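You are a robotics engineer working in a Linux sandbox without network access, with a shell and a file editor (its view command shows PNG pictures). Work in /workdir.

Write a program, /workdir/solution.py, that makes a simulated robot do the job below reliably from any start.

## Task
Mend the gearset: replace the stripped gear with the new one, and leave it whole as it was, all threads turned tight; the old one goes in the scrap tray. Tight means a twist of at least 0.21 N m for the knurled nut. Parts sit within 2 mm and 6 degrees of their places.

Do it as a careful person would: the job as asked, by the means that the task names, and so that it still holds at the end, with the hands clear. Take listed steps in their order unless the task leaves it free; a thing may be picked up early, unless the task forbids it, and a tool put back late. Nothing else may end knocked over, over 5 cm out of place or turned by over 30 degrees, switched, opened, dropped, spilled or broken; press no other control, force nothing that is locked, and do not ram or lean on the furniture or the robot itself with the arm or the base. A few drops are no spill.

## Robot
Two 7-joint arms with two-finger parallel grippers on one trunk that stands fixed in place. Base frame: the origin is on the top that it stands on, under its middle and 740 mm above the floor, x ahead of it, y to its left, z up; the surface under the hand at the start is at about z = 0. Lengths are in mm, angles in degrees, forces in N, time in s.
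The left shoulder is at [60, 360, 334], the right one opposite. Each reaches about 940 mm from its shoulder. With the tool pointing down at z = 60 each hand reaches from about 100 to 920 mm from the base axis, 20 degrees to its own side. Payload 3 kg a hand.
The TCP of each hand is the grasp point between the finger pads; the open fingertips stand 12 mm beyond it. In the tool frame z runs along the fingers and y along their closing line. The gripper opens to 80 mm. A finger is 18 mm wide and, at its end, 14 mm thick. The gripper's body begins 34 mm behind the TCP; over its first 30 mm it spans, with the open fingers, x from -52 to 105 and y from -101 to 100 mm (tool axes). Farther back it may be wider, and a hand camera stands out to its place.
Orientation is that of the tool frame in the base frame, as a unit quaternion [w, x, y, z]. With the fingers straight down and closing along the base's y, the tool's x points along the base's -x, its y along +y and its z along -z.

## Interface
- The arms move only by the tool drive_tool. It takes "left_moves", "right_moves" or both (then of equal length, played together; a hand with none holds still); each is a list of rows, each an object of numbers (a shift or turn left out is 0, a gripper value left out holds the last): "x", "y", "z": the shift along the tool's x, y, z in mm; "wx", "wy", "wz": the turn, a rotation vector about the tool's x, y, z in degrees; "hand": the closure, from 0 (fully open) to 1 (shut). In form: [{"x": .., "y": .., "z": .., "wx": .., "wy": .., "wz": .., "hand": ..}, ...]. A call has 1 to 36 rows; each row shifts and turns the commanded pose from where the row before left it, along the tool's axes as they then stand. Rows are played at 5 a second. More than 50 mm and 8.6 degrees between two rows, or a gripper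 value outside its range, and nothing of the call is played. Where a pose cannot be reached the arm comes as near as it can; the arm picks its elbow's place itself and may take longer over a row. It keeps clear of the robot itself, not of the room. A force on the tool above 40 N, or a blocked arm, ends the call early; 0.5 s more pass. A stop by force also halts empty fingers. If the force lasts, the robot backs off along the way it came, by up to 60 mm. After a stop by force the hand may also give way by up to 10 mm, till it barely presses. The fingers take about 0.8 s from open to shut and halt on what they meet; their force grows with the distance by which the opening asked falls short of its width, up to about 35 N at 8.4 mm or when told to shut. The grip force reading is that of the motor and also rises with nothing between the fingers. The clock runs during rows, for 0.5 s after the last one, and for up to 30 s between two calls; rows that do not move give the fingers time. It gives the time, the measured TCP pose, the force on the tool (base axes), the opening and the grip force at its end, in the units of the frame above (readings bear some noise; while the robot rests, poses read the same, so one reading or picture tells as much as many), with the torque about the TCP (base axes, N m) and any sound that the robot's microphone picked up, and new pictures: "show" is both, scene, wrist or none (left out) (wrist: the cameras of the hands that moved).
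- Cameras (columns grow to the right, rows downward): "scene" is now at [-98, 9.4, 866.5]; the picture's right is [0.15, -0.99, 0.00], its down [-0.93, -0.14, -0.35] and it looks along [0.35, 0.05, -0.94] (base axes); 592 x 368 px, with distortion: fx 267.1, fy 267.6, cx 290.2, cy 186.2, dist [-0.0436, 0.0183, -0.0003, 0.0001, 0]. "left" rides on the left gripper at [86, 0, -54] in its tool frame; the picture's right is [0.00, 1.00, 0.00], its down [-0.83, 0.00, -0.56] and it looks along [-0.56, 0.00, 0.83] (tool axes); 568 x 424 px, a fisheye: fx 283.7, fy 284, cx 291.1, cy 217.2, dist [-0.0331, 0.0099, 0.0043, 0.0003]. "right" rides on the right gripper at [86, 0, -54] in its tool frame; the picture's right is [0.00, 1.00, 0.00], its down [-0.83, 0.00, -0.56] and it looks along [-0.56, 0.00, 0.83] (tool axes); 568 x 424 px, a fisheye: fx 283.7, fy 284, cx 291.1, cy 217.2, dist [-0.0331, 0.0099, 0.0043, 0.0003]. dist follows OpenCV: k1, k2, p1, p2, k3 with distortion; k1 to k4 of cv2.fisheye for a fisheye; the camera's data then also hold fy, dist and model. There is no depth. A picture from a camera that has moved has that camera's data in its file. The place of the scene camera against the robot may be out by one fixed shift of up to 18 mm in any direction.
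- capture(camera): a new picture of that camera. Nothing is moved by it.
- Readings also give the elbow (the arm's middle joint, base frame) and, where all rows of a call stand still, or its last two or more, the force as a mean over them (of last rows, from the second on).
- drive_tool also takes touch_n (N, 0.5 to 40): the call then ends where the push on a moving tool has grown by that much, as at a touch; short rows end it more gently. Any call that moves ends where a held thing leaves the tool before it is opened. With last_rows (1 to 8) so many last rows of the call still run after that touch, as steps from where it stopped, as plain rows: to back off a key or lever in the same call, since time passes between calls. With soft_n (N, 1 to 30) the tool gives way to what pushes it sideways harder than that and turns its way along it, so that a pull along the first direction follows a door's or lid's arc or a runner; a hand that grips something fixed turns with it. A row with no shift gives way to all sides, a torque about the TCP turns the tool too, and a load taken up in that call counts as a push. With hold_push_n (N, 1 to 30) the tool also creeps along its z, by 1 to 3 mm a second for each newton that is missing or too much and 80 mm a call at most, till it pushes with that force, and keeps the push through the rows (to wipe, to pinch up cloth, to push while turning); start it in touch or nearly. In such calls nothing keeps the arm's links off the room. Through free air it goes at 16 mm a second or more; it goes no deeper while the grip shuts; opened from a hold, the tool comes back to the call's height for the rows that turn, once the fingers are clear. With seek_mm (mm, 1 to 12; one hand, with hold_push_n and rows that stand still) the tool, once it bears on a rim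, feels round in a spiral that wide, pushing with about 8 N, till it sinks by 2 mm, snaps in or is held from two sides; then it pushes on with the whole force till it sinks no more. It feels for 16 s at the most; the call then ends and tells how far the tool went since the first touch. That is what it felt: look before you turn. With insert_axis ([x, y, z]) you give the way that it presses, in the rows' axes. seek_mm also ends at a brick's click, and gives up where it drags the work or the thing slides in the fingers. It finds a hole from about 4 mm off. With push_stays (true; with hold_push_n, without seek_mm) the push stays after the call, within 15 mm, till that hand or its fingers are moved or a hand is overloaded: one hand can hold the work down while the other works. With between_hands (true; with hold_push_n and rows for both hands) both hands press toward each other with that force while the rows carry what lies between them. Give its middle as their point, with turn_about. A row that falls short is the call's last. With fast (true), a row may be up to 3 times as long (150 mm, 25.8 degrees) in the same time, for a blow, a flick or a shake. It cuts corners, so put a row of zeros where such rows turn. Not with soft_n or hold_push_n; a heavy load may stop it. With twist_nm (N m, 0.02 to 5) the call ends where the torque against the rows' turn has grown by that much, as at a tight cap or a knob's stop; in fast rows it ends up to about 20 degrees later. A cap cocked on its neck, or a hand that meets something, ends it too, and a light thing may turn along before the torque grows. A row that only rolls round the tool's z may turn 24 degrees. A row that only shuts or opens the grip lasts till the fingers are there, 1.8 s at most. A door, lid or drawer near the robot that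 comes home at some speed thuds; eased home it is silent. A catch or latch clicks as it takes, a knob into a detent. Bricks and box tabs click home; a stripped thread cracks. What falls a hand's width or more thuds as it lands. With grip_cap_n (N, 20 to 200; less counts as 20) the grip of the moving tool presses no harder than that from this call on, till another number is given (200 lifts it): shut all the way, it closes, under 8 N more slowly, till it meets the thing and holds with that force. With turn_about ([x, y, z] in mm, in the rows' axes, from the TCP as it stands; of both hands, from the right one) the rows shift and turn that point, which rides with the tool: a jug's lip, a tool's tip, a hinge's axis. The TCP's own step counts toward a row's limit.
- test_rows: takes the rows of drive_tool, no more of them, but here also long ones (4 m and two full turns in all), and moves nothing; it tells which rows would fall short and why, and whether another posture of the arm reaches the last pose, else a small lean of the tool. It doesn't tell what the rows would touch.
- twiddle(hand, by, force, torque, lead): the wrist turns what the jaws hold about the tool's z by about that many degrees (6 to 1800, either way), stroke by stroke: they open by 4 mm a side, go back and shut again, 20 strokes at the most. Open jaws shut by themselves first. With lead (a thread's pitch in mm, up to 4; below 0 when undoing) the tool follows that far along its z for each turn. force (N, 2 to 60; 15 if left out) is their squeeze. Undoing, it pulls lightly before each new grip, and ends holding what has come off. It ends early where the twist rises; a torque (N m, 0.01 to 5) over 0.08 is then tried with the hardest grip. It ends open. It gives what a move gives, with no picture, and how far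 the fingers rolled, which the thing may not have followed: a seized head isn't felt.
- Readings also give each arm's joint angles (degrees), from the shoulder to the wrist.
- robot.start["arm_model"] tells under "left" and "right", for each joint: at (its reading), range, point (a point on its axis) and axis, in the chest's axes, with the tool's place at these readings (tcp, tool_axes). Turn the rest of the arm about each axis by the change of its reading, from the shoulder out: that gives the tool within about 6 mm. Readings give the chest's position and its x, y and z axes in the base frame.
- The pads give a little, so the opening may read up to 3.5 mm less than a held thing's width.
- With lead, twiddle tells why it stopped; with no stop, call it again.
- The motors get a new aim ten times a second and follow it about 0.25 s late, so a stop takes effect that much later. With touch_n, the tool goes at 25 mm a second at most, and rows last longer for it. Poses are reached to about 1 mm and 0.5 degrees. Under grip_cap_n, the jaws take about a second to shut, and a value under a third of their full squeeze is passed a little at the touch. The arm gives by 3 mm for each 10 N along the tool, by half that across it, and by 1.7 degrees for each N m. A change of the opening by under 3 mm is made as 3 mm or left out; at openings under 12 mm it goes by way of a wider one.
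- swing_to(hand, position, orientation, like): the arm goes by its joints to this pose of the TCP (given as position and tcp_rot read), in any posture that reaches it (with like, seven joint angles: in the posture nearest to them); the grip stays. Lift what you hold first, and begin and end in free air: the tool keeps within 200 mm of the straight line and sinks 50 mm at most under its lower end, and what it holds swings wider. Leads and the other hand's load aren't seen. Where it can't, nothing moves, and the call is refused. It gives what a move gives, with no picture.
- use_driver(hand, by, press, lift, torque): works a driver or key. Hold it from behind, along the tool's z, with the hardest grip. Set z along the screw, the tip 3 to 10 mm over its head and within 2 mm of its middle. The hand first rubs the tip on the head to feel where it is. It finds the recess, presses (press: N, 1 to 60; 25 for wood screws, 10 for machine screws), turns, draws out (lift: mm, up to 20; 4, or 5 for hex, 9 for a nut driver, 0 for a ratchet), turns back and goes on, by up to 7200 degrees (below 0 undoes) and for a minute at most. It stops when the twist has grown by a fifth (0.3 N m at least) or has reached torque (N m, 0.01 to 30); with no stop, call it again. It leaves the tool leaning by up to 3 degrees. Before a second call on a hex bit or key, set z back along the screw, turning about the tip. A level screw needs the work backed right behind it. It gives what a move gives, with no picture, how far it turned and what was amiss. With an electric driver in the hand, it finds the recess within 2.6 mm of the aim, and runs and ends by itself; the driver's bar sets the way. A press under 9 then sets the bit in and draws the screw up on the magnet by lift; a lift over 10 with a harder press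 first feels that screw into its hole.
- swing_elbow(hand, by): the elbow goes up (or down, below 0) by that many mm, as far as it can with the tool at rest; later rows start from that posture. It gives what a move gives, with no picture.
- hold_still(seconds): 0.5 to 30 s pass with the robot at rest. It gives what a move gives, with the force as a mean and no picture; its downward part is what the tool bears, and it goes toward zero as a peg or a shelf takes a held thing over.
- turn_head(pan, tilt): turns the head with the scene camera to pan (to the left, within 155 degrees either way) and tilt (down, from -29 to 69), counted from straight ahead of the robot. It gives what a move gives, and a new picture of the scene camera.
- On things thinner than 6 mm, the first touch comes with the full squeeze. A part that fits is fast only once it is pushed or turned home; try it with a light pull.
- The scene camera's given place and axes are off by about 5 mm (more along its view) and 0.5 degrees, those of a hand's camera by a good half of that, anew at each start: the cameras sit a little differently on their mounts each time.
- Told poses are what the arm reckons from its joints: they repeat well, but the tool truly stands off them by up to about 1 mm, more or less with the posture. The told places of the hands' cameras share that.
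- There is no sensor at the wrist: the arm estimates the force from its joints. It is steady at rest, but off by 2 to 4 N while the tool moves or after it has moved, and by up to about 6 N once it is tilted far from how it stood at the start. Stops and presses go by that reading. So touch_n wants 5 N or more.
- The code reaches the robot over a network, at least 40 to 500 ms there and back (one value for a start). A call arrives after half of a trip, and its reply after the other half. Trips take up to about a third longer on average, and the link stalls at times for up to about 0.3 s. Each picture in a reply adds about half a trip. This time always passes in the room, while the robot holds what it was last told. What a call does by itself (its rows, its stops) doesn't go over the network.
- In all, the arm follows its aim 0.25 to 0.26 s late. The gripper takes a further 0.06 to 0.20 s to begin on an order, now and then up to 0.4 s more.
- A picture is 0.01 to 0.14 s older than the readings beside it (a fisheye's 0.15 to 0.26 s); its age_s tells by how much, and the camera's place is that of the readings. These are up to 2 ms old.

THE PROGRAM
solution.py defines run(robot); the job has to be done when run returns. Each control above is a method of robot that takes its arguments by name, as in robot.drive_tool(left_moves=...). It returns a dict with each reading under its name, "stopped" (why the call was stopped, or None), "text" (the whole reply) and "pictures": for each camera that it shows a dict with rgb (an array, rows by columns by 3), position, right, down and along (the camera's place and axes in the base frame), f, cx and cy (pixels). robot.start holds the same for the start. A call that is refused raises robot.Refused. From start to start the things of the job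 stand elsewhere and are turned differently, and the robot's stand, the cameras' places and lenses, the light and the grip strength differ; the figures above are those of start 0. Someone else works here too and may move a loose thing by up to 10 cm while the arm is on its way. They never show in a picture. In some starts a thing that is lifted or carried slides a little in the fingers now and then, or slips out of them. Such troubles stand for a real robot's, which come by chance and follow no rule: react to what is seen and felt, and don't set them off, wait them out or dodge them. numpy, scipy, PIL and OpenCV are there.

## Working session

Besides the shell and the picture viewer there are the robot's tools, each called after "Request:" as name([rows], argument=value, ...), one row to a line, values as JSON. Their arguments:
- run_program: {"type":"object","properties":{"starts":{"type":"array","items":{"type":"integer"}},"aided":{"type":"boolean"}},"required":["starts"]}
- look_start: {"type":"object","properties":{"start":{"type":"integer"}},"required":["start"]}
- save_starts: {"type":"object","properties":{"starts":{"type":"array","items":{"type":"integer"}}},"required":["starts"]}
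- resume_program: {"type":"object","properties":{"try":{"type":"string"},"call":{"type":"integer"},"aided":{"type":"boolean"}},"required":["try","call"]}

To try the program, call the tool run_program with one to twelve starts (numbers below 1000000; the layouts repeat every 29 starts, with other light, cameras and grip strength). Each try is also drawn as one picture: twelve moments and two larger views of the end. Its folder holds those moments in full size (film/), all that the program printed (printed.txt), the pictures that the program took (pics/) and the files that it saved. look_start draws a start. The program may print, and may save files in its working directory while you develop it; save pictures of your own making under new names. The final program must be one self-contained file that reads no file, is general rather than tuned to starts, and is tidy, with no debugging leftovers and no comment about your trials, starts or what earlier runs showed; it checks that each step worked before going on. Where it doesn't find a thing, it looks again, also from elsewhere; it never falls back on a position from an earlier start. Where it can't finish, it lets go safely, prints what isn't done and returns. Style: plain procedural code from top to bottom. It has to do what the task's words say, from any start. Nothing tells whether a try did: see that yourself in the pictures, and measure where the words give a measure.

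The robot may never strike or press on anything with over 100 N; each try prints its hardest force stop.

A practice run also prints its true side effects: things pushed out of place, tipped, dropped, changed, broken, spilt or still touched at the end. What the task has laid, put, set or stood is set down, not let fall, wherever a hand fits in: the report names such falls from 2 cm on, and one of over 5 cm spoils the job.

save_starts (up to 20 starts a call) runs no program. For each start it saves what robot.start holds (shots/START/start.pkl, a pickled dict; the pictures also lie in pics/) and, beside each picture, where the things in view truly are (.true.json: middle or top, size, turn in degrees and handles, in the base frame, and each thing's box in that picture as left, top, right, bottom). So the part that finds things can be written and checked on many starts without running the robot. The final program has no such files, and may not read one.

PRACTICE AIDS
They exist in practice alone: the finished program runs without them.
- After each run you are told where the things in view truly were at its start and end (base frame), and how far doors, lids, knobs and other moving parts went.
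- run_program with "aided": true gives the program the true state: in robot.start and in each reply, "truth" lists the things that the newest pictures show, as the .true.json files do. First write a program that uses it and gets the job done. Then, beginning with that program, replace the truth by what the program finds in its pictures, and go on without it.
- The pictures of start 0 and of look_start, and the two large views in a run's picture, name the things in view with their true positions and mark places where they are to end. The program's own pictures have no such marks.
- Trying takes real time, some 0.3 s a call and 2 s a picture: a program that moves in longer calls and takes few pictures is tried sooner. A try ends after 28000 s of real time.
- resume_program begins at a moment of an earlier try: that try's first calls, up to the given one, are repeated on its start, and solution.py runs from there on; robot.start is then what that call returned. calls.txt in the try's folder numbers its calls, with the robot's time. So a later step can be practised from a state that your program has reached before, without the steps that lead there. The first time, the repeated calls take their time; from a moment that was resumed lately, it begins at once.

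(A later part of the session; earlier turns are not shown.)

```bash
cd /workdir && cat src/80_job.py
```

```text
# ---------------------------------------------------------------- taking and laying down

LEANS = (0, -10, -18, 10, 20, 30, 40)
PLAY = 18  # by how much the open fingers are wider than what they take


def by_an_arm(name, frame):
    """An upside-down retainer is gripped between the end of an arm and the far side of its hub."""
    return name == RETAINER and frame[2, 2] < 0


def span_of(name, frame):
    return 58.0 if by_an_arm(name, frame) else 2 * PARTS[name]["radius"]


def grasps(name, frame, leans):
    """The tool poses that take a part across its middle, and what speaks against each."""
    part, goals, costs = PARTS[name], [], []
    axis = frame[:3, 2] * np.sign(frame[2, 2])
    over = axis if slant_of(frame) < 60 else np.array([0, 0, 1.0])
    turns = np.arange(30, 360, 60) if by_an_arm(name, frame) else np.arange(7.5 * (name == NEW), 360, 15)
    for turn in turns:
        across, centre = (frame @ spun(turn))[:3, 1], middle(name, frame)
        if abs(across[2]) > 0.55:
            continue
        if by_an_arm(name, frame):
            centre = centre + 15.5 * across * (1 if turn % 120 == 90 else -1)
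        level = pose()
        level[:3, 1], level[:3, 2] = across, (across * across[2] - (0, 0, 1)) / np.sqrt(1 - across[2] ** 2)
        level[:3, 0] = np.cross(across, level[:3, 2])
        square = np.degrees(np.arctan2(-axis @ level[:3, 0], -axis @ level[:3, 2]))
        for lean in ([square] if abs(square) < 45 else []) + [lean for lean in leans if abs(lean - square) > 4]:
            for up in (0, 2.5):
                place = centre + over * (part["grip"] - part["height"] / 2 + up)
                goals.append(pose(place) @ level @ pose(turn=(0, lean, 0)))
                costs.append(8 * up + 40 * abs(across[2]) + (lean != square) * (45 + 0.5 * abs(lean - square)))
    return goals, costs


def lift_for(job, name):
    """How far over its place a part is clear of what is round it."""
    on_top = np.linalg.norm((job.poses[name] - job.poses[MOTOR])[:2, 3]) < 70
    return max(25, 148 - middle(name, job.poses[name])[2]) if on_top else 60


def approach(job, name, hands):
    """Bring an open hand down round a part, looking first; `hands` tells what speaks against each hand."""
    for _ in range(3):
        planned, lift, leans = job.poses[name], lift_for(job, name), () if is_on_peg(job, name) else LEANS
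        maps, width = obstacles(job, name), span_of(name, planned) + PLAY
        goals, costs = grasps(name, planned, leans)
        ways = {hand: rank(job, hand, maps, goals, np.add(costs, hands[hand]), lift, hand_points(width))
                for hand in hands}
        for hand in sorted((hand for hand in hands if ways[hand]), key=lambda hand: ways[hand][0][0]):
            set_width(job, hand, width)
            goal = hover(job, hand, obstacles(job), ways[hand], lift)
            if goal is not None:
                break
        else:
            raise GiveUp(f"no hand gets at the {name}")
        observe(job, name, look(job, hand))
        shift = middle(name, job.poses[name]) - middle(name, planned)
        if np.linalg.norm(shift) < 10 and planned[:3, 2] @ job.poses[name][:3, 2] > 0.9:
            goal = min(grasps(name, job.poses[name], leans)[0],
                       key=lambda other: askew(other, goal) + apart(other, pose(shift) @ goal))
            drive(job, hand, raised(goal, lift))
            drive(job, hand, raised(goal, 25), touch_n=15)
            if drive(job, hand, goal, 5, touch_n=10) or apart(job.aim[hand], goal) < 2.5:
                return hand
            rise(job, hand, goal[2, 3] + lift)
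            lose(job, name, job.poses[name])
            raise Setback(f"the hand met something on its way down to the {name}")
    raise Setback(f"the {name} does not stay in its place")


def grip(job, hand, name, frame):
    """Shut the fingers; says whether they stand as wide as the part, and opens them again if not."""
    span = span_of(name, frame)
    set_width(job, hand, 0)
    if -(9 if name == OLD else 4.5) < width_of(job, hand) - span < 2.5:
        return True
    set_width(job, hand, span + PLAY)
    return False


def hold(job, hand, name, frame):
    """Count the part at this pose as held; the fingers have drawn it to their middle."""
    held = inverse(tool_of(job, hand)) @ frame
    if not by_an_arm(name, frame):
        held[1, 3] -= middle(name, held)[1]
    job.poses.pop(name, None)
    job.held[hand] = name, held


def take(job, name, hands):
    """Pick a part up and lift it clear; gives the hand."""
    hand = approach(job, name, hands)
    height = job.aim[hand][2, 3] + lift_for(job, name)
    if not grip(job, hand, name, job.poses[name]):
        rise(job, hand, height)
        lose(job, name, job.poses[name])
        raise Setback(f"the fingers did not close on the {name}")
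    hold(job, hand, name, job.poses[name])
    if not rise(job, hand, height):
        release(job, hand, height)
        raise Setback(f"the {name} did not come free")
    return hand


def release(job, hand, height):
    """Let go and draw the hand up to this height."""
    name, frame = job.held.pop(hand)
    job.poses[name] = tool_of(job, hand) @ frame
    set_width(job, hand, width_of(job, hand) + PLAY)
    rise(job, hand, height)


def measure_hold(job, hand, shot):
    """Measure how the part sits in the fingers, where it may have slid."""
    name, frame = job.held[hand]
    starts = [nudged(frame, (x, 0, z, 0, 0, 0)) for x, z in ((0, 0), (3, 0), (-3, 0), (0, 3), (0, -3), (0, 6))]
    frames = [nudged(start, fit(SHAPES[name], [shot], lambda x, shot: shot.tool @ nudged(start, x),
                                (2, 1, 2, 1, 4, 3), (6, 4, 3, 2, 1.5, 1.5))) for start in starts]
    matches = [match_of(SHAPES[name], [shot], shot.tool @ frame) for frame in frames]
    if max(matches) > PART_MATCH:
        job.held[hand] = name, frames[np.argmax(matches)]
    return max(matches) > PART_MATCH


def held_solids(job, hand):
    name, frame = job.held[hand]
    return [moved_solid(tool_of(job, hand) @ frame, solid) for solid in SHAPES[name].solids]


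def ways_down(job, hand, maps, places, costs, lift):
    """The ranked ways to lay the held part, as flat as can be, on one of these places."""
    name, frame = job.held[hand]
    goals, totals = [], []
    square = np.degrees(np.arctan(-frame[0, 2] / frame[2, 2]))
    for lean in [*LEANS, np.clip(-square, -18, 40)]:
        for yaw in range(0, 360, 15 if len(places) < 30 else 30):
            turn = downward((0, 0, 0), yaw, lean)
            lowest = np.vstack([carried(turn @ frame, SHAPES[name].edges[:, :3]), carried(turn, hand_points(0))])
            frames = np.tile(turn, (len(places), 1, 1))
            frames[:, :3, 3] = places - (*middle(name, turn @ frame)[:2], lowest[:, 2].min() - 0.1)
            goals.append(frames)
            totals.append(costs + 2 * slant_of(turn @ frame) + 60 * (name in SIDED and (turn @ frame)[2, 2] < 0))
    return rank(job, hand, maps, np.vstack(goals), np.concatenate(totals), lift, hand_points(width_of(job, hand) + PLAY))


def set_down(job, hand, goal, lift, floor):
    """Lower the held part till it touches, let go and see how it lies."""
    name = job.held[hand][0]
    if not drive(job, hand, raised(goal, 14), 8, touch_n=10) or (
            not drive(job, hand, raised(goal, -5), 2, touch_n=6) and job.aim[hand][2, 3] > goal[2, 3] + 12):
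        rise(job, hand, goal[2, 3] + lift)
        job.room[footprint(levelled(goal), 50, 50)] += 30
        raise Setback(f"something is in the way under the {name}")
    release(job, hand, goal[2, 3] + lift)
    job.poses[name] = laid_flat(name, job.poses[name], floor)
    observe(job, name, look(job, hand))


def lay_on_bench(job, hand, next_hand):
    """Lay the held part on a free place close by, from where `next_hand` can take it."""
    maps, grid = obstacles(job), GRID[::8, ::8]
    gap = heights_at(CELL * ndimage.distance_transform_edt(maps.snug == 0), grid)
    room = heights_at(CELL * ndimage.distance_transform_edt(maps.snug < 40), grid)
    free = (gap > extent_of(SHAPES[job.held[hand][0]]) + 32) & (grid[..., 0] > 110)
    places = np.column_stack([grid[free], np.zeros(free.sum())])
    costs = 0.1 * np.linalg.norm(places[:, :2] - job.aim[hand][:2, 3], axis=1) + 0.3 * (110 - room[free]).clip(0)
    costs += 0.1 * np.linalg.norm(places - job.poses[MOTOR][:3, 3], axis=1)
    costs += 0.4 * (190 - np.linalg.norm(places, axis=1)).clip(0)
    if NEW in job.poses:
        costs += 0.4 * (120 - np.linalg.norm(places - job.poses[NEW][:3, 3], axis=1)).clip(0)
    for user in HANDS:
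        span = np.linalg.norm(places[:, :2] - job.arms[user].point[0, :2], axis=1)
        costs += 0.4 * (np.abs(span - 500) - 150).clip(0) if user in (hand, next_hand) else 0.4 * (290 - span).clip(0)
    best = np.argsort(costs)[:150]
    ways = ways_down(job, hand, maps, places[best], costs[best], 60) if len(best) else []
    if not ways:
        raise GiveUp("there is no free place on the bench")
    goal = hover(job, hand, maps, ways, 60)
    if goal is None:
        job.room[footprint(levelled(ways[0][1]), 30, 30)] += 1
        raise Setback("the hand does not get to the free place")
    set_down(job, hand, goal, 60, 0)


def turn_over(job, giver):
    """Pass a part that is held upside-down to the other hand, which takes it from the far side."""
    taker, maps = other_hand(giver), obstacles(job)
    name, frame = job.held[giver]
    toward = 90 if giver == "left" else -90
    places = [pose((x, y, z), (0, 0, heading)) @ pose(turn=(toward, 0, 0)) @ spun(turn)
              for x in (220, 280, 340) for y in (-60, 0, 60) for z in (220, 280, 340, 400)
              for heading in (-25, 0, 25) for turn in range(0, 360, 45)]
    offers = rank(job, giver, maps, places, [0.1 * place[2, 3] for place in places], 0, skin_of(job, giver))
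    crosswise = [frame @ downward((0, 0, PARTS[name]["grip"] + 1), yaw_of(inverse(frame)) + turn) for turn in (90, -90)]
    goals = [offer @ grasp for _, offer, _ in offers for grasp in crosswise]
    ways = rank(job, taker, maps, goals, np.repeat([cost for cost, _, _ in offers], 2), 0, hand_points(60))
    rest(job, taker)
    for _, goal, joints in ways[:12:3]:
        _, offer, offer_joints = offers[np.argmin([apart(other, goal) + askew(other, goal) for other in goals]) // 2]
        back = goal @ pose((0, 0, -90))
        set_width(job, taker, 2 * PARTS[name]["radius"] + PLAY)
        if travel(job, giver, maps, offer_joints, offer) and travel(
                job, taker, maps, solve(job.arms[taker], back[None], joints[None])[0][0], back):
            break
    else:
        raise GiveUp(f"the hands cannot meet to turn the {name} over")
    measure_hold(job, giver, look(job, giver))
    part = tool_of(job, giver) @ job.held[giver][1]
    goal = part @ inverse(offer @ frame) @ goal
    drive(job, taker, goal @ pose((0, 0, -30)))
    drive(job, taker, goal, 4, touch_n=8)
    passed = apart(job.aim[taker], goal) < 5 and grip(job, taker, name, pose())
    if passed:
        del job.held[giver]
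        job.held[taker] = name, inverse(tool_of(job, taker)) @ part
        set_width(job, giver, width_of(job, giver) + PLAY)
    free = giver if passed else taker
    drive(job, free, job.aim[free] @ pose((0, 0, -90)))
    rest(job, free)


# ---------------------------------------------------------------- the scrap tray

def in_tray(job, name):
    if TRAY not in job.poses:
        return False
    x, y, z = middle(name, inverse(job.poses[TRAY]) @ job.poses[name])
    return abs(x) < 44 and abs(y) < 29 and z < 20


def lay_in_tray(job, hand):
    """Lay the held gear in the tray; says False if this hand cannot get there."""
    maps, planned = obstacles(job), job.poses[TRAY]
    offsets = np.array([(x, y, 0) for x in (-15, 0, 15) for y in (-8, 0, 8)])
    places = carried(levelled(planned), offsets) + (0, 0, TRAY_FLOOR)
    ways = ways_down(job, hand, maps, places, 0.3 * np.abs(offsets).sum(1), 100)
    goal = hover(job, hand, maps, [way for way in ways if way[0] < 110], 100)
    if goal is None:
        return False
    match, frame = best_fit(SHAPES[TRAY], [look(job, hand)], [planned], (3, 3, 1, 0.1, 0.1, 2),
                            solids_of(job, TRAY) + held_solids(job, hand))
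    if match < TRAY_MATCH:
        lose(job, TRAY, planned)
        job.room[footprint(planned, 150, 140)] += 1
        return False
    job.poses[TRAY] = frame
    goal = pose((*(frame - planned)[:2, 3], 0)) @ goal
    drive(job, hand, raised(goal, 50))
    set_down(job, hand, goal, 100, TRAY_FLOOR)
    return True


def scrap(job, name):
    """One move of the stripped gear toward the tray."""
    if TRAY not in job.poses:
        search(job, TRAY)
    spans = {hand: np.linalg.norm(job.arms[hand].point[0, :2] - job.poses[TRAY][:2, 3]) for hand in HANDS}
    better = job.worker if spans[job.worker] > 270 else other_hand(job.worker)
    hand = take(job, name, either_hand(job, name, better))
    if not lay_in_tray(job, hand):
        job.failed.append((name, hand))
        lay_on_bench(job, hand, other_hand(hand))


# ---------------------------------------------------------------- the nut

def roll(job, by, lead, step=20, **options):
    """Turn the working hand clockwise, as seen from above, and let it sink by `lead` for each turn."""
    count, sink = int(abs(by) / step) + 1, lead * by / 360
    goal = job.aim[job.worker] @ pose((0, 0, sink), (0, 0, by))
    return play(job, job.worker, [{"wz": by / count, "z": sink / count}] * count, goal, **options)


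def free_roll(job, sense):
    """How far the working hand may turn, up to half a turn, clockwise (sense 1) or against it (-1)."""
    hand, turns = job.worker, sense * np.arange(10, 191, 10)
    wrist = joints_of(job, hand)[6] + roll_sense(job.arms[hand]) * turns
    low, high = job.arms[hand].limits[6]
    tools = np.array([job.aim[hand] @ spun(turn) for turn in turns])
    free = (clearance(job.room, tools, hand_points(60)) > 0) & (wrist > low + 15) & (wrist < high - 15)
    return sense * 10.0 * min(18, np.cumprod(free).sum())


def regrip_nut(job, sense):
    """Open, wind the hand back from a stroke in this sense, and shut it round the nut again."""
    hand = job.worker
    set_width(job, hand, 44)
    roll(job, free_roll(job, -sense), 0)
    drive(job, hand, downward((*job.poses[MOTOR][:2, 3], job.aim[hand][2, 3]), yaw_of(job.aim[hand]) + 180))
    if not grip(job, hand, NUT, pose()):
        rise(job, hand, 165)
        lose(job, NUT, job.poses[MOTOR])
        raise Setback("the fingers did not close on the nut")


def nut_is_loose(job):
    """Pull lightly at the nut; a loose one stays lifted."""
    hand = job.worker
    start, height = job.aim[hand], tool_of(job, hand)[2, 3]
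    drive(job, hand, raised(start, 4), 1)
    if tool_of(job, hand)[2, 3] > height + 2.5:
        return True
    drive(job, hand, start, 1)
    return False


def undo_nut(job):
    """Turn the nut off its thread, stroke by stroke, and lift it clear."""
    hand = approach(job, NUT, {job.worker: 0})
    held = inverse(tool_of(job, hand)) @ job.poses[NUT]
    job.tight = False
    for _ in range(24):
        regrip_nut(job, -1)
        roll(job, free_roll(job, -1), PITCH)
        if nut_is_loose(job):
            hold(job, hand, NUT, tool_of(job, hand) @ held)
            rise(job, hand, 155)
            return hand
    set_width(job, hand, 44)
    rise(job, hand, 165)
    raise Setback("the nut does not come off")


def twiddle_nut(job):
    """Let the wrist turn the nut on; gives how far it turned before the torque was reached, or None."""
    hand = job.worker
    drive(job, hand, downward((*job.poses[MOTOR][:2, 3], job.aim[hand][2, 3]), yaw_of(job.aim[hand]) + 180))
    reply = note(job, job.robot.twiddle(hand=hand, by=1800, lead=PITCH, force=30, torque=TORQUE))
    job.aim[hand] = tool_of(job, hand)
    print("tw", reply["fingers rolled"], (reply["stopped"] or "")[-25:])
    return reply["fingers rolled"] if "rose to the torque" in (reply["stopped"] or "") else None


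def tighten_nut(job):
    """Turn the nut, which the hand stands round, down its thread till it is tight and turns no further."""
    hand, firm = job.worker, False
    for _ in range(4):
        regrip_nut(job, 1)
        roll(job, free_roll(job, 1), PITCH, 10)
    if nut_is_loose(job):
        hold(job, hand, NUT, pose((*job.aim[hand][:2, 3], job.aim[hand][2, 3] - PARTS[NUT]["grip"])))
        rise(job, hand, 155)
        raise Setback("the nut did not take to its thread")
    for _ in range(6):
        turned = twiddle_nut(job)
        firm = turned is not None and abs(turned) < 30
        if firm:
            break
    set_width(job, hand, 50)
    rise(job, hand, 158)
    observe(job, NUT, look(job, hand))
    job.tight = firm


# ---------------------------------------------------------------- taking apart and building up

def either_hand(job, name, better):
    """What speaks against each hand for a part: that it is not the better one, or has failed with it."""
    return {hand: 45 * (hand != better) + 150 * job.failed.count((name, hand)) for hand in HANDS}


def take_off(job, name):
    hand = undo_nut(job) if name == NUT and is_on_peg(job, NUT) else take(job, name, either_hand(job, name, job.worker))
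    lay_on_bench(job, hand, job.worker)


def is_off(job, name):
    x, y, z = middle(name, inverse(job.poses[MOTOR]) @ job.poses[name])
    return z < 40 or np.hypot(x, y) > 80


def seat_turns(job, name):
    """The turns about its axis with which the part fits its seat."""
    return np.arange(0, 360, PARTS[name]["turn"] or 15) + (job.phase if name == NEW else 0)


def aim_at_seat(job, hand):
    """Look at the held part and its seat; gives the tool pose, near the present one, that seats it."""
    shot = look(job, hand)
    measure_hold(job, hand, shot)
    name, frame = job.held[hand]
    register(job, shot, held_solids(job, hand))
    seat = pose(seat_of(job, name)[:3, 3], (0, 0, yaw_of(job.poses[MOTOR])))
    if name == NEW:
        job.phase = tooth_phase(job, shot, held_solids(job, hand))
    turns = seat_turns(job, name) if PARTS[name]["turn"] else [yaw_of(inverse(seat) @ shot.tool @ frame)]
    return min((seat @ spun(turn) @ inverse(frame) for turn in turns), key=lambda goal: askew(shot.tool, goal))


def push(job, hand, rows, **options):
    """Press the held part straight down while the rows are played."""
    down = (-job.aim[hand][2, :3]).tolist()
    if "seek_mm" in options:
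        options["insert_axis"] = down
    reply = job.robot.drive_tool(**{hand + "_moves": rows}, hold_push_n=10, **options)
    job.aim[hand] = tool_of(SimpleNamespace(now=reply), hand)
    note(job, reply)


def slide_home(job, hand, goal):
    """Lower the held part onto its peg, feeling for the bore and the turn; says whether it got down to the goal."""
    name = job.held[hand][0]
    drive(job, hand, raised(goal, -1), 2, touch_n=8)
    for _ in range(2):
        if tool_of(job, hand)[2, 3] > goal[2, 3] + 1.5:
            push(job, hand, [{"x": 0}] * 3, seek_mm=3)
        if tool_of(job, hand)[2, 3] > goal[2, 3] + 1.5 and PARTS[name]["turn"]:
            push(job, hand, [{"wz": 0.8 * sense} for sense in [1] * 6 + [-1] * 12 + [1] * 6])
    return tool_of(job, hand)[2, 3] < goal[2, 3] + 2.5


def insert(job, hand):
    """Put the held part on its shaft or pin; says False if the hand still has it."""
    name, frame = job.held[hand]
    part, maps = PARTS[name], obstacles(job)
    lift, stop = 142 - part["seat"], THREAD if name == NUT else 0
    goals = [seat_of(job, name) @ spun(turn) @ inverse(frame) for turn in seat_turns(job, name)]
    ways = rank(job, hand, maps, goals, np.zeros(len(goals)), lift, hand_points(width_of(job, hand) + PLAY) - (0, 0, 2))
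    if hover(job, hand, maps, ways, lift) is None:
        return False
    goal = aim_at_seat(job, hand)
    drive(job, hand, raised(goal, lift))
    drive(job, hand, raised(goal, part["peg"] - part["seat"] + 4), 8, touch_n=10)
    if not slide_home(job, hand, raised(goal, stop)):
        rise(job, hand, goal[2, 3] + lift)
        return False
    if name == NUT:
        job.poses[NUT] = tool_of(job, hand) @ job.held.pop(hand)[1]
        tighten_nut(job)
    else:
        release(job, hand, goal[2, 3] + lift)
        observe(job, name, look(job, hand))
    return True


def put_on(job, name):
    """One move of a part toward its seat."""
    if name == NUT and is_on_peg(job, NUT) and job.poses[NUT][2, 2] > 0:
        approach(job, NUT, {job.worker: 0})
        tighten_nut(job)
        return
    hand = take(job, name, either_hand(job, name, job.worker))
    facing = -job.held[hand][1][2, 2] if name in SIDED else abs(job.held[hand][1][2, 2])
    if facing < -0.7:
        turn_over(job, hand)
    elif facing < 0.99 or name == NUT and hand != job.worker or not insert(job, hand):
        job.failed += [(name, hand)] * (hand != job.worker)
        lay_on_bench(job, hand, job.worker)


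def is_home(job, name):
    return is_seated(job, name) and (name != NUT or job.tight)


def bring(job, name, arrived, move):
    """Repeat a move of a part, looking for it where need be, till it has arrived."""
    for _ in range(14):
        try:
            for hand in list(job.held):
                lay_on_bench(job, hand, job.worker)
            if name not in job.poses:
                search(job, name)
            if arrived(job, name):
                return
            move(job, name)
        except Setback as trouble:
            print("Setback:", trouble)
    raise GiveUp(f"the {name} could not be brought to its place")


def mend(job):
    explore(job)
    for name in (NUT, SLEEVE, RETAINER):
        bring(job, name, is_off, take_off)
    bring(job, OLD, in_tray, scrap)
    for name in (NEW, RETAINER, SLEEVE, NUT):
        bring(job, name, is_home, put_on)


def let_go(job, hand):
    """Put down what the hand holds, at worst right below it, and draw the arm back."""
    for lay in (lay_on_bench, lay_on_bench, lay_below):
        if hand in job.held:
            with suppress(Setback, GiveUp, job.robot.Refused):
                lay(job, hand, hand)
    with suppress(Setback, job.robot.Refused):
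        set_width(job, hand, min(80, width_of(job, hand) + PLAY))
        rise(job, hand, 170)
        if job.room is not None:
            rest(job, hand)


def lay_below(job, hand, _):
    height = job.aim[hand][2, 3]
    drive(job, hand, raised(job.aim[hand], -height), 3, touch_n=6)
    release(job, hand, height)


def run(robot):
    job = prepare(robot)
    try:
        mend(job)
        print("The gearset is mended.")
    except (GiveUp, Setback, robot.Refused) as trouble:
        print("Not done:", trouble)
    for hand in HANDS:
        let_go(job, hand)
```

```bash
cd /workdir && cat src/70_survey.py && cat dev/ed.py dev/tail.py build.sh && ls runs | tail -30
```

```text
# ---------------------------------------------------------------- getting to know the bench

def survey(job, stations):
    """Pictures of the bench by both hands from high up; a station is x, the distance from the middle, yaw and lean."""
    shots = []
    for hand, side in zip(HANDS, (1, -1)):
        for x, aside, yaw, lean in stations:
            goal = downward((x, side * aside, 400), yaw, lean)
            if job.room is None:
                swing(job, hand, posture(job.arms[hand], goal), goal)
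            else:
                rest(job, other_hand(hand))
                travel(job, hand, obstacles(job), posture(job.arms[hand], goal), goal)
            shots.append(look(job, hand))
    return shots


def levelled(frame):
    return pose((frame[0, 3], frame[1, 3], 0), (0, 0, yaw_of(frame)))


def calibrate(job, hand):
    """Find how the camera really sits on the hand, from pictures of the gearset from three sides."""
    shots, sightings = [], []
    for distance in (200, 170, 170, 200, 230):
        shot = look_at(job, [hand], carried(job.poses[MOTOR], np.array([0, 0, 85]))[0], distance, shots)
        if shot is not None:
            match, frame = sight_gearset(job, [shot], levelled(job.poses[MOTOR])[:3, 3], 130)
            if match > GEARSET_MATCH:
                if apart(frame, job.poses[MOTOR]) > 25:
                    shots, sightings = [], []
                move_gearset(job, levelled(frame))
                shots.append(shot)
                sightings.append(frame)
        if len(shots) == 3:
            break
    else:
        raise GiveUp("the gearset could not be seen from close by")
    rates = np.vstack([np.hstack([np.eye(3)[:, :2], -shot.camera[:3, :3]]) for shot in shots] + [0.1 * np.eye(5)[2:]])
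    first = np.linalg.lstsq(rates, np.concatenate([frame[:3, 3] for frame in sightings] + [np.zeros(3)]), rcond=None)[0]
    job.mounts[hand] = job.mounts[hand] @ pose(first[2:])
    base = pose((*first[:2], 0), (0, 0, yaw_of(sightings[-1])))

    def place(x, shot):
        return shot.camera @ inverse(pose(x[:3], x[3:6])) @ inverse(shot.camera) @ nudged(base, [*x[6:9], 0, 0, x[9]])

    x = fit(gearset_shape(job), remount(job, shots), place, (2, 2, 2, 0.3, 0.3, 0.3, 2, 2, 0.5, 1), (4, 3, 2, 1.5, 1.5))
    job.mounts[hand] = job.mounts[hand] @ pose(x[:3], x[3:6])
    move_gearset(job, nudged(base, [*x[6:8], 0, 0, 0, x[9]]))
    return remount(job, shots)


def prepare(robot):
    job = SimpleNamespace(robot=robot, now=robot.start, poses={MOTOR: pose()}, hints={}, held={}, room=None,
                          pin=0, phase=0.0, tight=False, failed=[], arms={hand: make_arm(robot.start, hand) for hand in HANDS})
    job.aim = {hand: tool_of(job, hand) for hand in HANDS}
    job.mounts = {hand: MOUNT for hand in HANDS}
    for name in (NUT, SLEEVE, RETAINER, OLD):
        job.poses[name] = seat_of(job, name)
    return job


def explore(job):
    """Look over the bench, find the gearset, the tray and the new gear, and calibrate both cameras."""
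    shots = []
    swing(job, "right", REST, tool_at(job.arms["right"], REST))
    for stations in SURVEYS:
        shots += survey(job, stations)
        match, frame = sight_gearset(job, shots, BENCH, 500)
        if match > 0.1:
            break
    else:
        raise GiveUp("the gearset was not found")
    move_gearset(job, levelled(frame))
    job.worker = max(HANDS, key=lambda hand: np.linalg.norm(job.arms[hand].point[0] - frame[:3, 3]))
    map_room(job, shots)
    calibrate(job, other_hand(job.worker))
    close = calibrate(job, job.worker)
    job.pin = worn_pin(job, close)
    job.poses[OLD] = seat_of(job, OLD)
    remount(job, shots)
    match, frame = sight_tray(job, shots, BENCH, 500)
    if match > TRAY_MATCH:
        job.poses[TRAY] = frame
    for spot in likely_spots(job, NEW, shots)[:1]:
        job.poses[NEW] = pose(spot)
    map_room(job, shots + close)


def register(job, shot, others=()):
    """Measure the gearset afresh in this picture."""
    body, expected = gearset_shape(job), levelled(job.poses[MOTOR])
    frame = fit_pose(body, [shot], expected, (2, 2, 1.5, 0.1, 0.1, 0.5), (4, 3, 2, 1.5, 1.5), others)
    if match_of(body, [shot], frame, others) > GEARSET_MATCH:
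        move_gearset(job, frame)
        return
    match, frame = sight_gearset(job, [shot], expected[:3, 3], 140)
    if match > GEARSET_MATCH:
        move_gearset(job, levelled(frame))
    raise Setback("the gearset is not where it was")


def tooth_phase(job, shot, others=()):
    """By how much the two sound gears are turned from having a tooth point at the shaft."""
    phases = np.arange(-7.5, 7.5, 0.5)
    flanks = shape([teeth(14)], [], {})
    marks = [sum(edge_match(flanks, [shot], job.poses[MOTOR] @ pose((*pin, 65), (0, 0, phase)), others)
                 for k, pin in enumerate(PINS) if k != job.pin) for phase in phases]
    return float(np.angle(np.sum(marks * np.exp(2j * np.pi * phases / 15)), deg=True) / 24)


def is_on_peg(job, name):
    x, y, z = middle(name, inverse(seat_of(job, name)) @ job.poses[name])
    return np.hypot(x, y) < 3 and z > 0 and slant_of(job.poses[name]) < 8


def observe(job, name, shot):
    """Measure a part afresh in this picture, where it was or near by; notes it as lost if it is not there."""
    known = job.poses[name]
    if is_on_peg(job, name):
        register(job, shot)
        match, frame = sight_on_peg(job, name, [shot])
    elif slant_of(known) < 1:
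        match, frame = sight_flat(job, name, [shot], known, 24)
    else:
        match, frame = best_fit(SHAPES[name], [shot], [known], (1, 1, 0.7, 2, 2, 2), solids_of(job, name))
    if match < PART_MATCH:
        lose(job, name, known)
        raise Setback(f"the {name} is not where it was")
    job.poses[name] = frame


def likely_spots(job, name, shots):
    """Places on the bench at which pictures from afar show the thing's colour, the likeliest first."""
    if name == TRAY:
        return [sight_tray(job, shots, BENCH, 500)[1][:3, 3]]
    frames = by_place(colour_search(SHAPES[name], shots, attitudes(name, [0]), BENCH, 600, 4), 12, 1)
    return [frame[:3, 3] for frame in frames if is_possible(job, name, frame)]


def inspect(job, name, spot):
    """Look at a place closely from two sides; says whether the thing was found near it."""
    shots = []
    for _ in range(2):
        shot = look_at(job, HANDS, spot, 200, shots)
        shots += [] if shot is None else [shot]
    if not shots:
        return False
    match, frame = sight_tray(job, shots, spot, 130) if name == TRAY else sight_fallen(job, name, shots, spot, 130)
    found = match > (TRAY_MATCH if name == TRAY else FOUND_MATCH) and np.linalg.norm((frame[:3, 3] - spot)[:2]) < 70
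    if found:
        job.poses[name] = frame
        unmap(job, name)
    elif match > 0.1 and np.linalg.norm((frame[:3, 3] - spot)[:2]) >= 70:
        job.hints[name] = frame[:3, 3]
    return found


def search(job, name):
    """Find a thing: near where it was last, on the gearset, then all over the bench."""
    for _ in range(2):
        if name in job.hints and inspect(job, name, job.hints.pop(name)):
            return
    for stations in SURVEYS:
        spots = likely_spots(job, name, survey(job, stations))[:3]
        if name != TRAY:
            spots.insert(1, job.poses[MOTOR][:3, 3] + (0, 0, 60))
        for spot in spots:
            if inspect(job, name, spot) or name in job.hints and inspect(job, name, job.hints.pop(name)):
                return
    raise GiveUp(f"the {name} was not found")

import re,glob
def _find(name):
    for f in sorted(glob.glob('/workdir/src/*.py')):
        s=open(f).read(); m=re.search(r'^def %s\(.*?(?=^\S|\Z)'%name,s,re.S|re.M) if False else re.search(r'^def %s\(.*\n(?:(?:[ \t].*)?\n)*'%name,s+'\n',re.M)
        if m: return f,s,m
    raise KeyError(name)
def setfn(name,text):
    f,s,m=_find(name); rest=s[m.end():]
    open(f,'w').write(s[:m.start()]+(text.strip('\n')+('\n\n\n' if rest else '\n\n') if text.strip() else '')+rest)
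def after(name,text):
    f,s,m=_find(name); setfn(name,m.group(0).rstrip('\n')+'\n\n\n'+text.strip('\n'))
def sub(old,new,count=1):
    hits=[f for f in sorted(glob.glob('/workdir/src/*.py')) if old in open(f).read()]
    assert hits,('missing',old)
    n=sum(open(f).read().count(old) for f in hits)
    assert count==0 or n==count,('count',n,old)
    for f in hits:
        s=open(f).read(); open(f,'w').write(s.replace(old,new))
def show(*names):
    for n in names: print(_find(n)[2].group(0).rstrip('\n')+'\n')
if __name__=='__main__':
    import sys; show(*sys.argv[1:])


# ======== development only: log and record
import pickle as _pk, time as _time, traceback as _tb, builtins as _bi
_LOG = open("log.txt", "w"); _REC = []; _T = {}; _SHORT = []
_NAMES = {"knurled nut": NUT, "spacer sleeve": SLEEVE, "retainer plate": RETAINER, "stripped gear": OLD, "new gear": NEW, "scrap tray": TRAY}
def _log(*a): _bi.print(*a, file=_LOG); _LOG.flush()
def print(*a):
    _log("##", *a); _SHORT.append(" ".join(map(str, a))[:90])
def _r(v, n=1): return np.round(np.asarray(v, float), n).tolist()
class _Robot:
    def __init__(self, robot): self._r = robot; self.start = robot.start; self.Refused = robot.Refused; self.n = 0
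    def __getattr__(self, name):
        def call(**k):
            self.n += 1
            try: r = getattr(self._r, name)(**k)
            except self._r.Refused as e:
                _REC.append((name, k, e.args)); _log(f"{self.n} {name} REFUSED {e}"[:300]); raise
            _REC.append((name, k, {a: ({c: dict(p, rgb=cv2.imencode('.png', p['rgb'])[1]) for c, p in b.items()} if a == 'pictures' else b) for a, b in r.items()}))
            for t in r.get("truth") or []:
                if t["name"] in _NAMES: _T[_NAMES[t["name"]]] = (t["centre"], t["yaw"], t["tilt"])
            held = ""
            if "job" in _T:
                for hh, (nm, fr) in _T["job"].held.items():
                    if nm in _T and hh + "_position" in r and any(_NAMES.get(t["name"]) == nm for t in r.get("truth") or []):
                        tl = tool_of(SimpleNamespace(now=r), hh); held += f" in={_r(carried(inverse(tl), np.array(_T[nm][0]))[0], 0)}/{_T[nm][2]}"
            h = k.get("hand") or ("left" if "left_moves" in k else "right")
            if name == "test_rows":
                if "fall short" in r["text"]: _log(f"{self.n} test_rows", r["text"][:300].replace("\n", " "))
            elif h + "_position" in r:
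                extra = {a: b for a, b in k.items() if a not in ("hand", "left_moves", "right_moves", "position", "orientation", "like")}
                off = f" like_off={np.abs(np.subtract(k['like'], r[h + '_joint angles'])).max():.0f}" if "like" in k else ""
                _log(f"{self.n} {name[:5]} {h[0]} t={r['time_s']:.0f} p={r[h + '_position']} w={r[h + '_gripper_width']} F={_r(r[h + '_contact_force'], 0)} j={[int(j) for j in r[h + '_joint angles']]}{off}{held} {extra or ''} {(r['stopped'] or '')[:160]}")
            return r
        return call
def _wrap(name, show):
    f = globals()[name]
    def g(*a, **k):
        out = f(*a, **k); _log("   >", name, show(out, *a)); return out
    globals()[name] = g
def _nm(body): return next((n for n, s in SHAPES.items() if s is body), "set")
def _ps(T): return None if T is None else f"{_r(T[:3, 3])} yaw {yaw_of(T):.1f} tilt {tilt_of(T):.1f}"
_wrap("best_fit", lambda o, body, *a: f"{_nm(body)} m={o[0]:.2f} {_ps(o[1])} true {_T.get(_nm(body))}")
_wrap("register", lambda o, job, shot, *a: f"{_ps(job.poses[MOTOR])} m={match_of(gearset_shape(job), [shot], job.poses[MOTOR], *a):.2f}")
_wrap("calibrate", lambda o, job, h: f"{h} {_r((inverse(MOUNT) @ job.mounts[h])[:3, 3])} {_r(turn_of(inverse(MOUNT) @ job.mounts[h]), 2)} {_ps(job.poses[MOTOR])}")
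_wrap("measure_hold", lambda o, job, h, shot: f"{job.held[h][0]} m={match_of(SHAPES[job.held[h][0]], [shot], shot.tool @ job.held[h][1]):.2f} {_r(job.held[h][1][:3, 3])} axis {_r(np.degrees(job.held[h][1][:2, 2]))} world {_ps(shot.tool @ job.held[h][1])} true {_T.get(job.held[h][0])}")
_wrap("tooth_phase", lambda o, *a: round(o, 1))
_wrap("rank", lambda o, job, h, maps, goals, *a: f"{h} {len(goals)}->{len(o)} " + (f"cost {o[0][0]:.0f} at {_r(o[0][1][:3, 3], 0)} j={_r(o[0][2], 0)}" if o else ""))
_wrap("prepare", lambda o, *a: _T.__setitem__("job", o))
_wrap("inspect", lambda o, job, name, spot: f"{name} at {_r(spot, 0)} {o} {_ps(job.poses.get(name))} true {_T.get(name)}")
_run = run
def run(robot):
    t0 = _time.process_time()
    try: _run(_Robot(robot))
    except Exception:
        _log(_tb.format_exc()); _SHORT.append("CRASH " + _tb.format_exc()[-300:])
    _pk.dump(dict(start=robot.start, calls=_REC), open("rec.pkl", "wb"))
    _bi.print(" | ".join(_SHORT)[-700:], f"cpu {_time.process_time() - t0:.0f}")
#!/bin/bash
cd /workdir; cat src/[1-8]*.py > final.py; if [ "$1" = final ]; then cp final.py solution.py; else cat final.py dev/tail.py > solution.py; fi; python -m pyflakes final.py 2>/dev/null; python -c "import ast;ast.parse(open('solution.py').read())"; wc -l final.py
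014_start0
014_start19
014_start3
014_start7
015_start19
016_start0
016_start1
016_start10
016_start11
016_start12
016_start13
016_start2
016_start4
016_start5
016_start6
016_start8
016_start9
017_start1
017_start10
017_start12
017_start13
017_start14
017_start15
017_start16
017_start17
017_start18
017_start20
017_start21
017_start6
018_start12
```

```bash
cd /workdir && ls runs/018_start12 && head -c 3500 runs/018_start12/printed.txt; grep -n "test_rows\|REFUSED" runs/017_start12/log.txt | cut -c1-330 | head -30; cat dev/replay.py
```

```text
calls.txt
film
film.png
printed.txt
solution.py
0 XXXXXXXXXXXXXXXXXXXXXXXX
-10 XXXXXXXXXXXXXXXX.....XXX
-18 XXXXXXXXXXXXXXXX.....XXX
20 XXXXXXXXXXXXXXXXXXXXXXXX
40 XXX....XoXXXXXXXXXXXXXXX
0: left hand would fall short: row 1, 2, 3 (row 1: the arm would meet the robot's body; short by 15.0 mm and 61.0 degrees; no clear posture reaches the last pose from here)
180: left hand would fall short: row 1, 2, 3 (row 1: the arm would meet the robot's body; short by 10.0 mm and 17.0 degrees; no clear posture reaches the last pose from here)
90: left hand would fall short: row 1, 2, 3 (row 1: the arm would meet the robot's body; short by 23.0 mm and 106.0 degrees; no clear posture reaches the last pose from here)
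270: left hand would fall short: row 2, 3 (row 2: the arm would meet the robot's body; short by 11.0 mm and 0.0 degrees; no clear posture reaches the last pose from here; it does with the tool turned by [-11.0, -11.0, 0.0] degrees about the base axes)
229:198 swing_to REFUSED it found no way there; nothing moved
231:200 swing_to REFUSED it found no way there; nothing moved
233:202 swing_to REFUSED it found no way there; nothing moved
235:204 swing_to REFUSED it found no way there; nothing moved
237:206 swing_to REFUSED it found no way there; nothing moved
239:208 swing_to REFUSED it found no way there; nothing moved
240:209 swing_to REFUSED it found no way there; nothing moved
242:211 swing_to REFUSED it found no way there; nothing moved
244:213 swing_to REFUSED it found no way there; nothing moved
246:215 swing_to REFUSED it found no way there; nothing moved
248:217 swing_to REFUSED it found no way there; nothing moved
250:219 swing_to REFUSED it found no way there; nothing moved
251:220 swing_to REFUSED it found no way there; nothing moved
253:222 swing_to REFUSED it found no way there; nothing moved
255:224 swing_to REFUSED it found no way there; nothing moved
exec(open('/workdir/dev/off.py').read())
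class End(Exception): pass
class Replay:
    class Refused(Exception): pass
    def __init__(self,d,stop=None):
        rec=pickle.load(open(f'/workdir/runs/{d}/rec.pkl','rb')); self.start=rec['start']; self.calls=rec['calls']; self.n=0; self.stop=stop
    def reply(self,n):
        name,k,r=self.calls[n-1]; r=dict(r)
        r['pictures']={c:dict(p,rgb=cv2.imdecode(p['rgb'],1)) for c,p in (r.get('pictures') or {}).items()}
        return r
    def __getattr__(self,name):
        def call(**k):
            if self.n>=len(self.calls) or self.n==self.stop: raise End('end')
            nm,kk,r=self.calls[self.n]; self.n+=1
            if nm!=name: raise End(f'diverged at {self.n}: {nm} vs {name}')
            if isinstance(r,tuple): raise self.Refused(*r)
            return self.reply(self.n)
        return call
def replay(d,stop=None):
    R=Replay(d,stop); job=prepare(R)
    try: mend(job)
    except (End,GiveUp) as e: print('replay:',e,R.n)
    return job
def hmap(h,sc=1.5):
    im=cv2.applyColorMap((np.sqrt(np.clip(h,0,400)/400)*255).astype(np.uint8),cv2.COLORMAP_TURBO)[::-1,::-1]
    return cv2.resize(im,None,fx=sc,fy=sc,interpolation=cv2.INTER_NEAREST)
```

```bash
cd /workdir && cat src/40_find.py | sed -n 1,206p; grep -h "twist" runs/017_start6/log.txt runs/01[0-9]_start*/log.txt 2>/dev/null | cut -c1-330 | head -8
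```

```text
# ---------------------------------------------------------------- finding things

def middle(name, frame):
    return carried(frame, np.array([0, 0, PARTS[name]["height"] / 2]))[0]


def turned_over(name):
    return pose((0, 0, PARTS[name]["height"]), (180, 0, 0))


def slant_of(frame):
    """How far a part is from lying flat, on either face."""
    return min(tilt_of(frame), 180 - tilt_of(frame))


def laid_flat(name, frame, floor):
    """The pose that a part takes when it settles on a floor at this height."""
    flat = pose((*middle(name, frame)[:2], floor), (0, 0, yaw_of(frame)))
    return flat @ turned_over(name) if name in SIDED and frame[2, 2] < 0 else flat


def extent_of(body):
    return np.hypot(body.edges[:, 0], body.edges[:, 1]).max()


def colour_layer(shots, colour, places):
    """The share of a colour at a grid of places, as a mean over the pictures that show them."""
    total, views = 0, 0.1
    for shot in shots:
        spots = project(shot, places)
        inside = in_picture(shot, spots)
        total = total + inside * sample(shot.colours[colour], spots)
        views = views + inside * (1 - sample(shot.hand_mask, spots))
    return (total / views).astype(np.float32)


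def colour_search(body, shots, attitudes, centre, radius, step):
    """Poses near `centre`, a point on the support, at which the body's colours suit the pictures; the best first."""
    extent = extent_of(body)
    rim, size = int((1.3 * extent + 30) / step), 2 * int(radius / step) + 1
    across = (np.arange(size + 2 * rim) - size // 2 - rim) * step
    places = np.dstack(np.meshgrid(centre[0] + across, centre[1] + across, centre[2:], indexing="ij"))
    layers, found = {}, []
    for attitude in attitudes:
        groups = [(colour, carried(attitude, points), False) for colour, points in body.patches.items()]
        if body.halo:
            groups.append((body.halo, ring(1.3 * extent + 3, 4, 16)[:, :3], True))
        score = 1
        for colour, points, absent in groups:
            share = 0
            for i, j, level in np.round(points / (step, step, 5)).astype(int) + (rim, rim, 0):
                if (colour, level) not in layers:
                    layers[colour, level] = colour_layer(shots, colour, places + (0, 0, 5 * level))
                share = share + layers[colour, level][i:i + size, j:j + size] / len(points)
            score = score * (0.25 + (1 - share if absent else share))
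        tops = np.argwhere(score == ndimage.maximum_filter(score, int(extent / step) + 2))
        for i, j in tops[np.argsort(-score[tuple(tops.T)])[:12]]:
            found.append((score[i, j], pose(places[i + rim, j + rim]) @ attitude))
    return [frame for _, frame in sorted(found, key=lambda entry: -entry[0])]


def by_place(frames, places, each):
    """Of ranked poses, the first few at each of the first few distinct places."""
    groups = []
    for frame in frames:
        near = [group for group in groups if apart(group[0], frame) < 35]
        if near:
            near[0].append(frame)
        elif len(groups) < places:
            groups.append([frame])
    return [frame for group in groups for frame in group[:each]]


def match_of(body, shots, frame, others=()):
    return edge_match(body, shots, frame, others) * colour_match(body, shots, frame, others)


def best_fit(body, shots, guesses, spread, others=()):
    """Fit each guess by its edges; gives the best match and its pose."""
    frames = [fit_pose(body, shots, guess, spread, (6, 4, 3, 2, 1.5), others) for guess in guesses]
    matches = [match_of(body, shots, frame, others) for frame in frames]
    return (max(matches), frames[np.argmax(matches)]) if frames else (0.0, None)


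def seat_of(job, name):
    """Where the part belongs in the gearset."""
    x, y = PINS[job.pin] if name in (OLD, NEW) else (0, 0)
    return job.poses[MOTOR] @ pose((x, y, PARTS[name]["seat"]))


def is_seated(job, name):
    if name not in job.poses or tilt_of(job.poses[name]) > 5:
        return False
    offset = (inverse(seat_of(job, name)) @ job.poses[name])[:3, 3]
    return np.hypot(offset[0], offset[1]) < 2 and abs(offset[2]) < 1.8


def gearset_shape(job, without=None):
    """The motor with its two sound gears and the parts that are in their seats."""
    placed = [(SHAPES[MOTOR], pose())]
    placed += [(SHAPES[NEW], pose((*pin, 65), (0, 0, job.phase))) for k, pin in enumerate(PINS) if k != job.pin]
    placed += [(SHAPES[name], inverse(job.poses[MOTOR]) @ seat_of(job, name))
               for name in PARTS if name != without and is_seated(job, name)]
    return combined(placed)


def solids_of(job, without=None):
    """The solids of the gearset and the tray in the base frame."""
    solids = [moved_solid(job.poses[MOTOR], solid) for solid in gearset_shape(job, without).solids]
    if TRAY in job.poses and without != TRAY:
        solids += [moved_solid(job.poses[TRAY], solid) for solid in SHAPES[TRAY].solids]
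    return solids


def move_gearset(job, frame):
    """Take a new pose for the gearset, and the seated parts along with it."""
    for name in [name for name in PARTS if is_seated(job, name)]:
        job.poses[name] = frame @ inverse(job.poses[MOTOR]) @ job.poses[name]
    job.poses[MOTOR] = frame


def sight_gearset(job, shots, centre, radius):
    """The match and pose of the gearset, sought anywhere near `centre`."""
    body = gearset_shape(job)
    guesses = colour_search(body, shots, [spun(yaw) for yaw in range(0, 360, 6)], centre, radius, 4)
    return best_fit(body, shots, by_place(guesses, 1, 2), (5, 5, 4, 0.2, 0.2, 4))


def worn_pin(job, shots):
    """The number of the pin whose gear is not white."""
    return int(np.argmin([colour_match(SHAPES[NEW], shots, job.poses[MOTOR] @ pose((*pin, 65))) for pin in PINS]))


def sight_tray(job, shots, centre, radius, others=()):
    guesses = colour_search(SHAPES[TRAY], shots, [spun(yaw) for yaw in range(0, 180, 6)], centre, radius, 4)
    return best_fit(SHAPES[TRAY], shots, by_place(guesses, 2, 2), (5, 5, 1, 0.1, 0.1, 4),
                    solids_of(job, TRAY) + list(others))


def attitudes(name, tilts):
    """The ways in which a part may lie at these tilts, as poses over the origin of its support."""
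    found = []
    for tilt in tilts:
        for heading in range(0, 360, 30) if tilt % 180 else (0,):
            for spin in range(0, 120, 10) if name == RETAINER else (0,):
                frame = spun(heading) @ pose(turn=(tilt, 0, 0)) @ spun(spin)
                depth = carried(frame, SHAPES[name].edges[:, :3])[:, 2].min()
                found.append(pose(-np.array([*middle(name, frame)[:2], depth])) @ frame)
    return found


def fit_part(name, shots, guesses, spread, others):
    """Like best_fit, with a second pass for the turn about the part's own axis."""
    match, frame = best_fit(SHAPES[name], shots, guesses, spread, others)
    if frame is None or not PARTS[name]["turn"]:
        return match, frame
    return best_fit(SHAPES[name], shots, [frame @ spun(a) for a in (-5, 0, 5)], np.divide(spread, 2), others)


def sight_flat(job, name, shots, frame, radius):
    """The match and pose of a part that lies flat near this pose, on the same face and floor."""
    floor = middle(name, frame) - (0, 0, PARTS[name]["height"] / 2)
    guesses = colour_search(SHAPES[name], shots, attitudes(name, [0 if frame[2, 2] > 0 else 180]), floor, radius, 2)
    return fit_part(name, shots, [frame] + by_place(guesses, 2, 2), (4, 4, 0.5, 0.2, 0.2, 6), solids_of(job, name))


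def sight_on_peg(job, name, shots):
    """The match and pose of a part that is on its shaft or pin, at whatever height and turn."""
    part, body, seat, others = PARTS[name], SHAPES[name], seat_of(job, name), solids_of(job, name)
    guesses = [seat @ pose((0, 0, up)) @ turn for turn in attitudes(name, (0, 180) if name in SIDED else (0,))
               for up in np.arange(0, min(part["peg"] - part["seat"], 18), 2)]
    guesses.sort(key=lambda guess: -edge_match(body, shots, guess, others, 1.5) * colour_match(body, shots, guess, others))
    return fit_part(name, shots, guesses[:3], (0.2, 0.2, 1.5, 0.7, 0.7, 4), others)


def sight_fallen(job, name, shots, centre, radius):
    """The match and pose of a part that may lie in any way near `centre`, on the bench or on the gearset."""
    body, others, motor = SHAPES[name], solids_of(job, name), job.poses[MOTOR][:3, 3]
    tilts = np.array((0, 20, 40) if name == RETAINER else (0, 20, 40, 65, 90))
    lying = attitudes(name, sorted({*tilts, *(180 - tilts)}) if name in SIDED else tilts)
    areas, guesses, sightings = [(centre * (1, 1, 0), radius, 8)], [], []
    if np.linalg.norm((centre - motor)[:2]) < radius:
        areas += [(motor + (0, 0, level), 66, 5) for level in (63, 80)]
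        sightings.append(sight_on_peg(job, name, shots))
    for floor, reach, count in areas:
        frames = colour_search(body, shots, lying, floor, reach, 3)[:400]
        guesses += by_place([frame for frame in frames if is_possible(job, name, frame)], 3, count)
    match, frame = fit_part(name, shots, guesses, (5, 5, 5, 12, 12, 12), others)
    if frame is not None and is_possible(job, name, frame):
        sightings.append((match - 0.03, frame))
        if slant_of(frame) < 12 and middle(name, frame)[2] < 12:
            sides = [frame, frame @ turned_over(name)] if name in SIDED else [frame]
            sightings += [sight_flat(job, name, shots, laid_flat(name, side, 0), 10) for side in sides]
    return max(sightings, key=lambda entry: entry[0], default=(0.0, None))


def is_possible(job, name, frame):
    """Whether a part can be there: not inside the gearset, in another part's place or in something tall."""
    centre = middle(name, frame)
    others = [middle(other, job.poses[other]) for other in PARTS if other != name and other in job.poses]
    others += list(carried(job.poses[MOTOR], np.array([(*pin, 72) for k, pin in enumerate(PINS) if k != job.pin])))
    x, y, z = middle(name, inverse(job.poses[MOTOR]) @ frame)
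    return (np.linalg.norm(others - centre, axis=1).min() > 10 and (np.hypot(x, y) > 55 or z > 60)
            and z > 0 and heights_at(job.room, centre) < 70)

313 twidd l t=667 p=[245.3, -39.9, 128.9] w=49.0 F=[1.0, -0.0, -1.0] j=[15, 7, 48, 148, -12, 27, -73] {'by': 1800, 'lead': 1.75, 'force': 30, 'torque': 0.35} the twist at the wrist rose to the torque asked for
315 twidd l t=684 p=[245.3, -39.9, 128.9] w=49.7 F=[1.0, 1.0, 0.0] j=[15, 6, 47, 148, -11, 27, -72] {'by': 1800, 'lead': 1.75, 'force': 30, 'torque': 0.35} the twist at the wrist rose to the torque asked for
319 twidd l t=753 p=[244.6, -40.5, 131.3] w=49.7 F=[1.0, 0.0, -1.0] j=[10, 7, 52, 148, -11, 27, -46] {'by': 1800, 'lead': 1.75, 'force': 30, 'torque': 0.35} the twist at the wrist rose to the torque asked for
321 twidd l t=769 p=[245.1, -40.0, 131.3] w=48.6 F=[2.0, 2.0, -0.0] j=[6, 7, 56, 148, -14, 28, -75] {'by': 1800, 'lead': 1.75, 'force': 30, 'torque': 0.35} the twist at the wrist rose to the torque asked for
292 twidd l t=621 p=[245.7, -39.9, 125.3] w=49.9 F=[0.0, 3.0, 2.0] j=[32, 6, 31, 148, -7, 27, -26] {'by': 1800, 'lead': 1.75, 'force': 30, 'torque': 0.35} the twist at the wrist rose to the torque asked for
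## twiddle the twist at the wrist rose to the torque asked for
297 twidd l t=688 p=[245.2, -40.2, 131.1] w=48.4 F=[-0.0, -1.0, -0.0] j=[23, 5, 40, 148, -8, 27, -129] {'by': 1800, 'lead': 1.75, 'force': 30, 'torque': 0.35} the twist at the wrist rose to the torque asked for
## twiddle the twist at the wrist rose to the torque asked for
```

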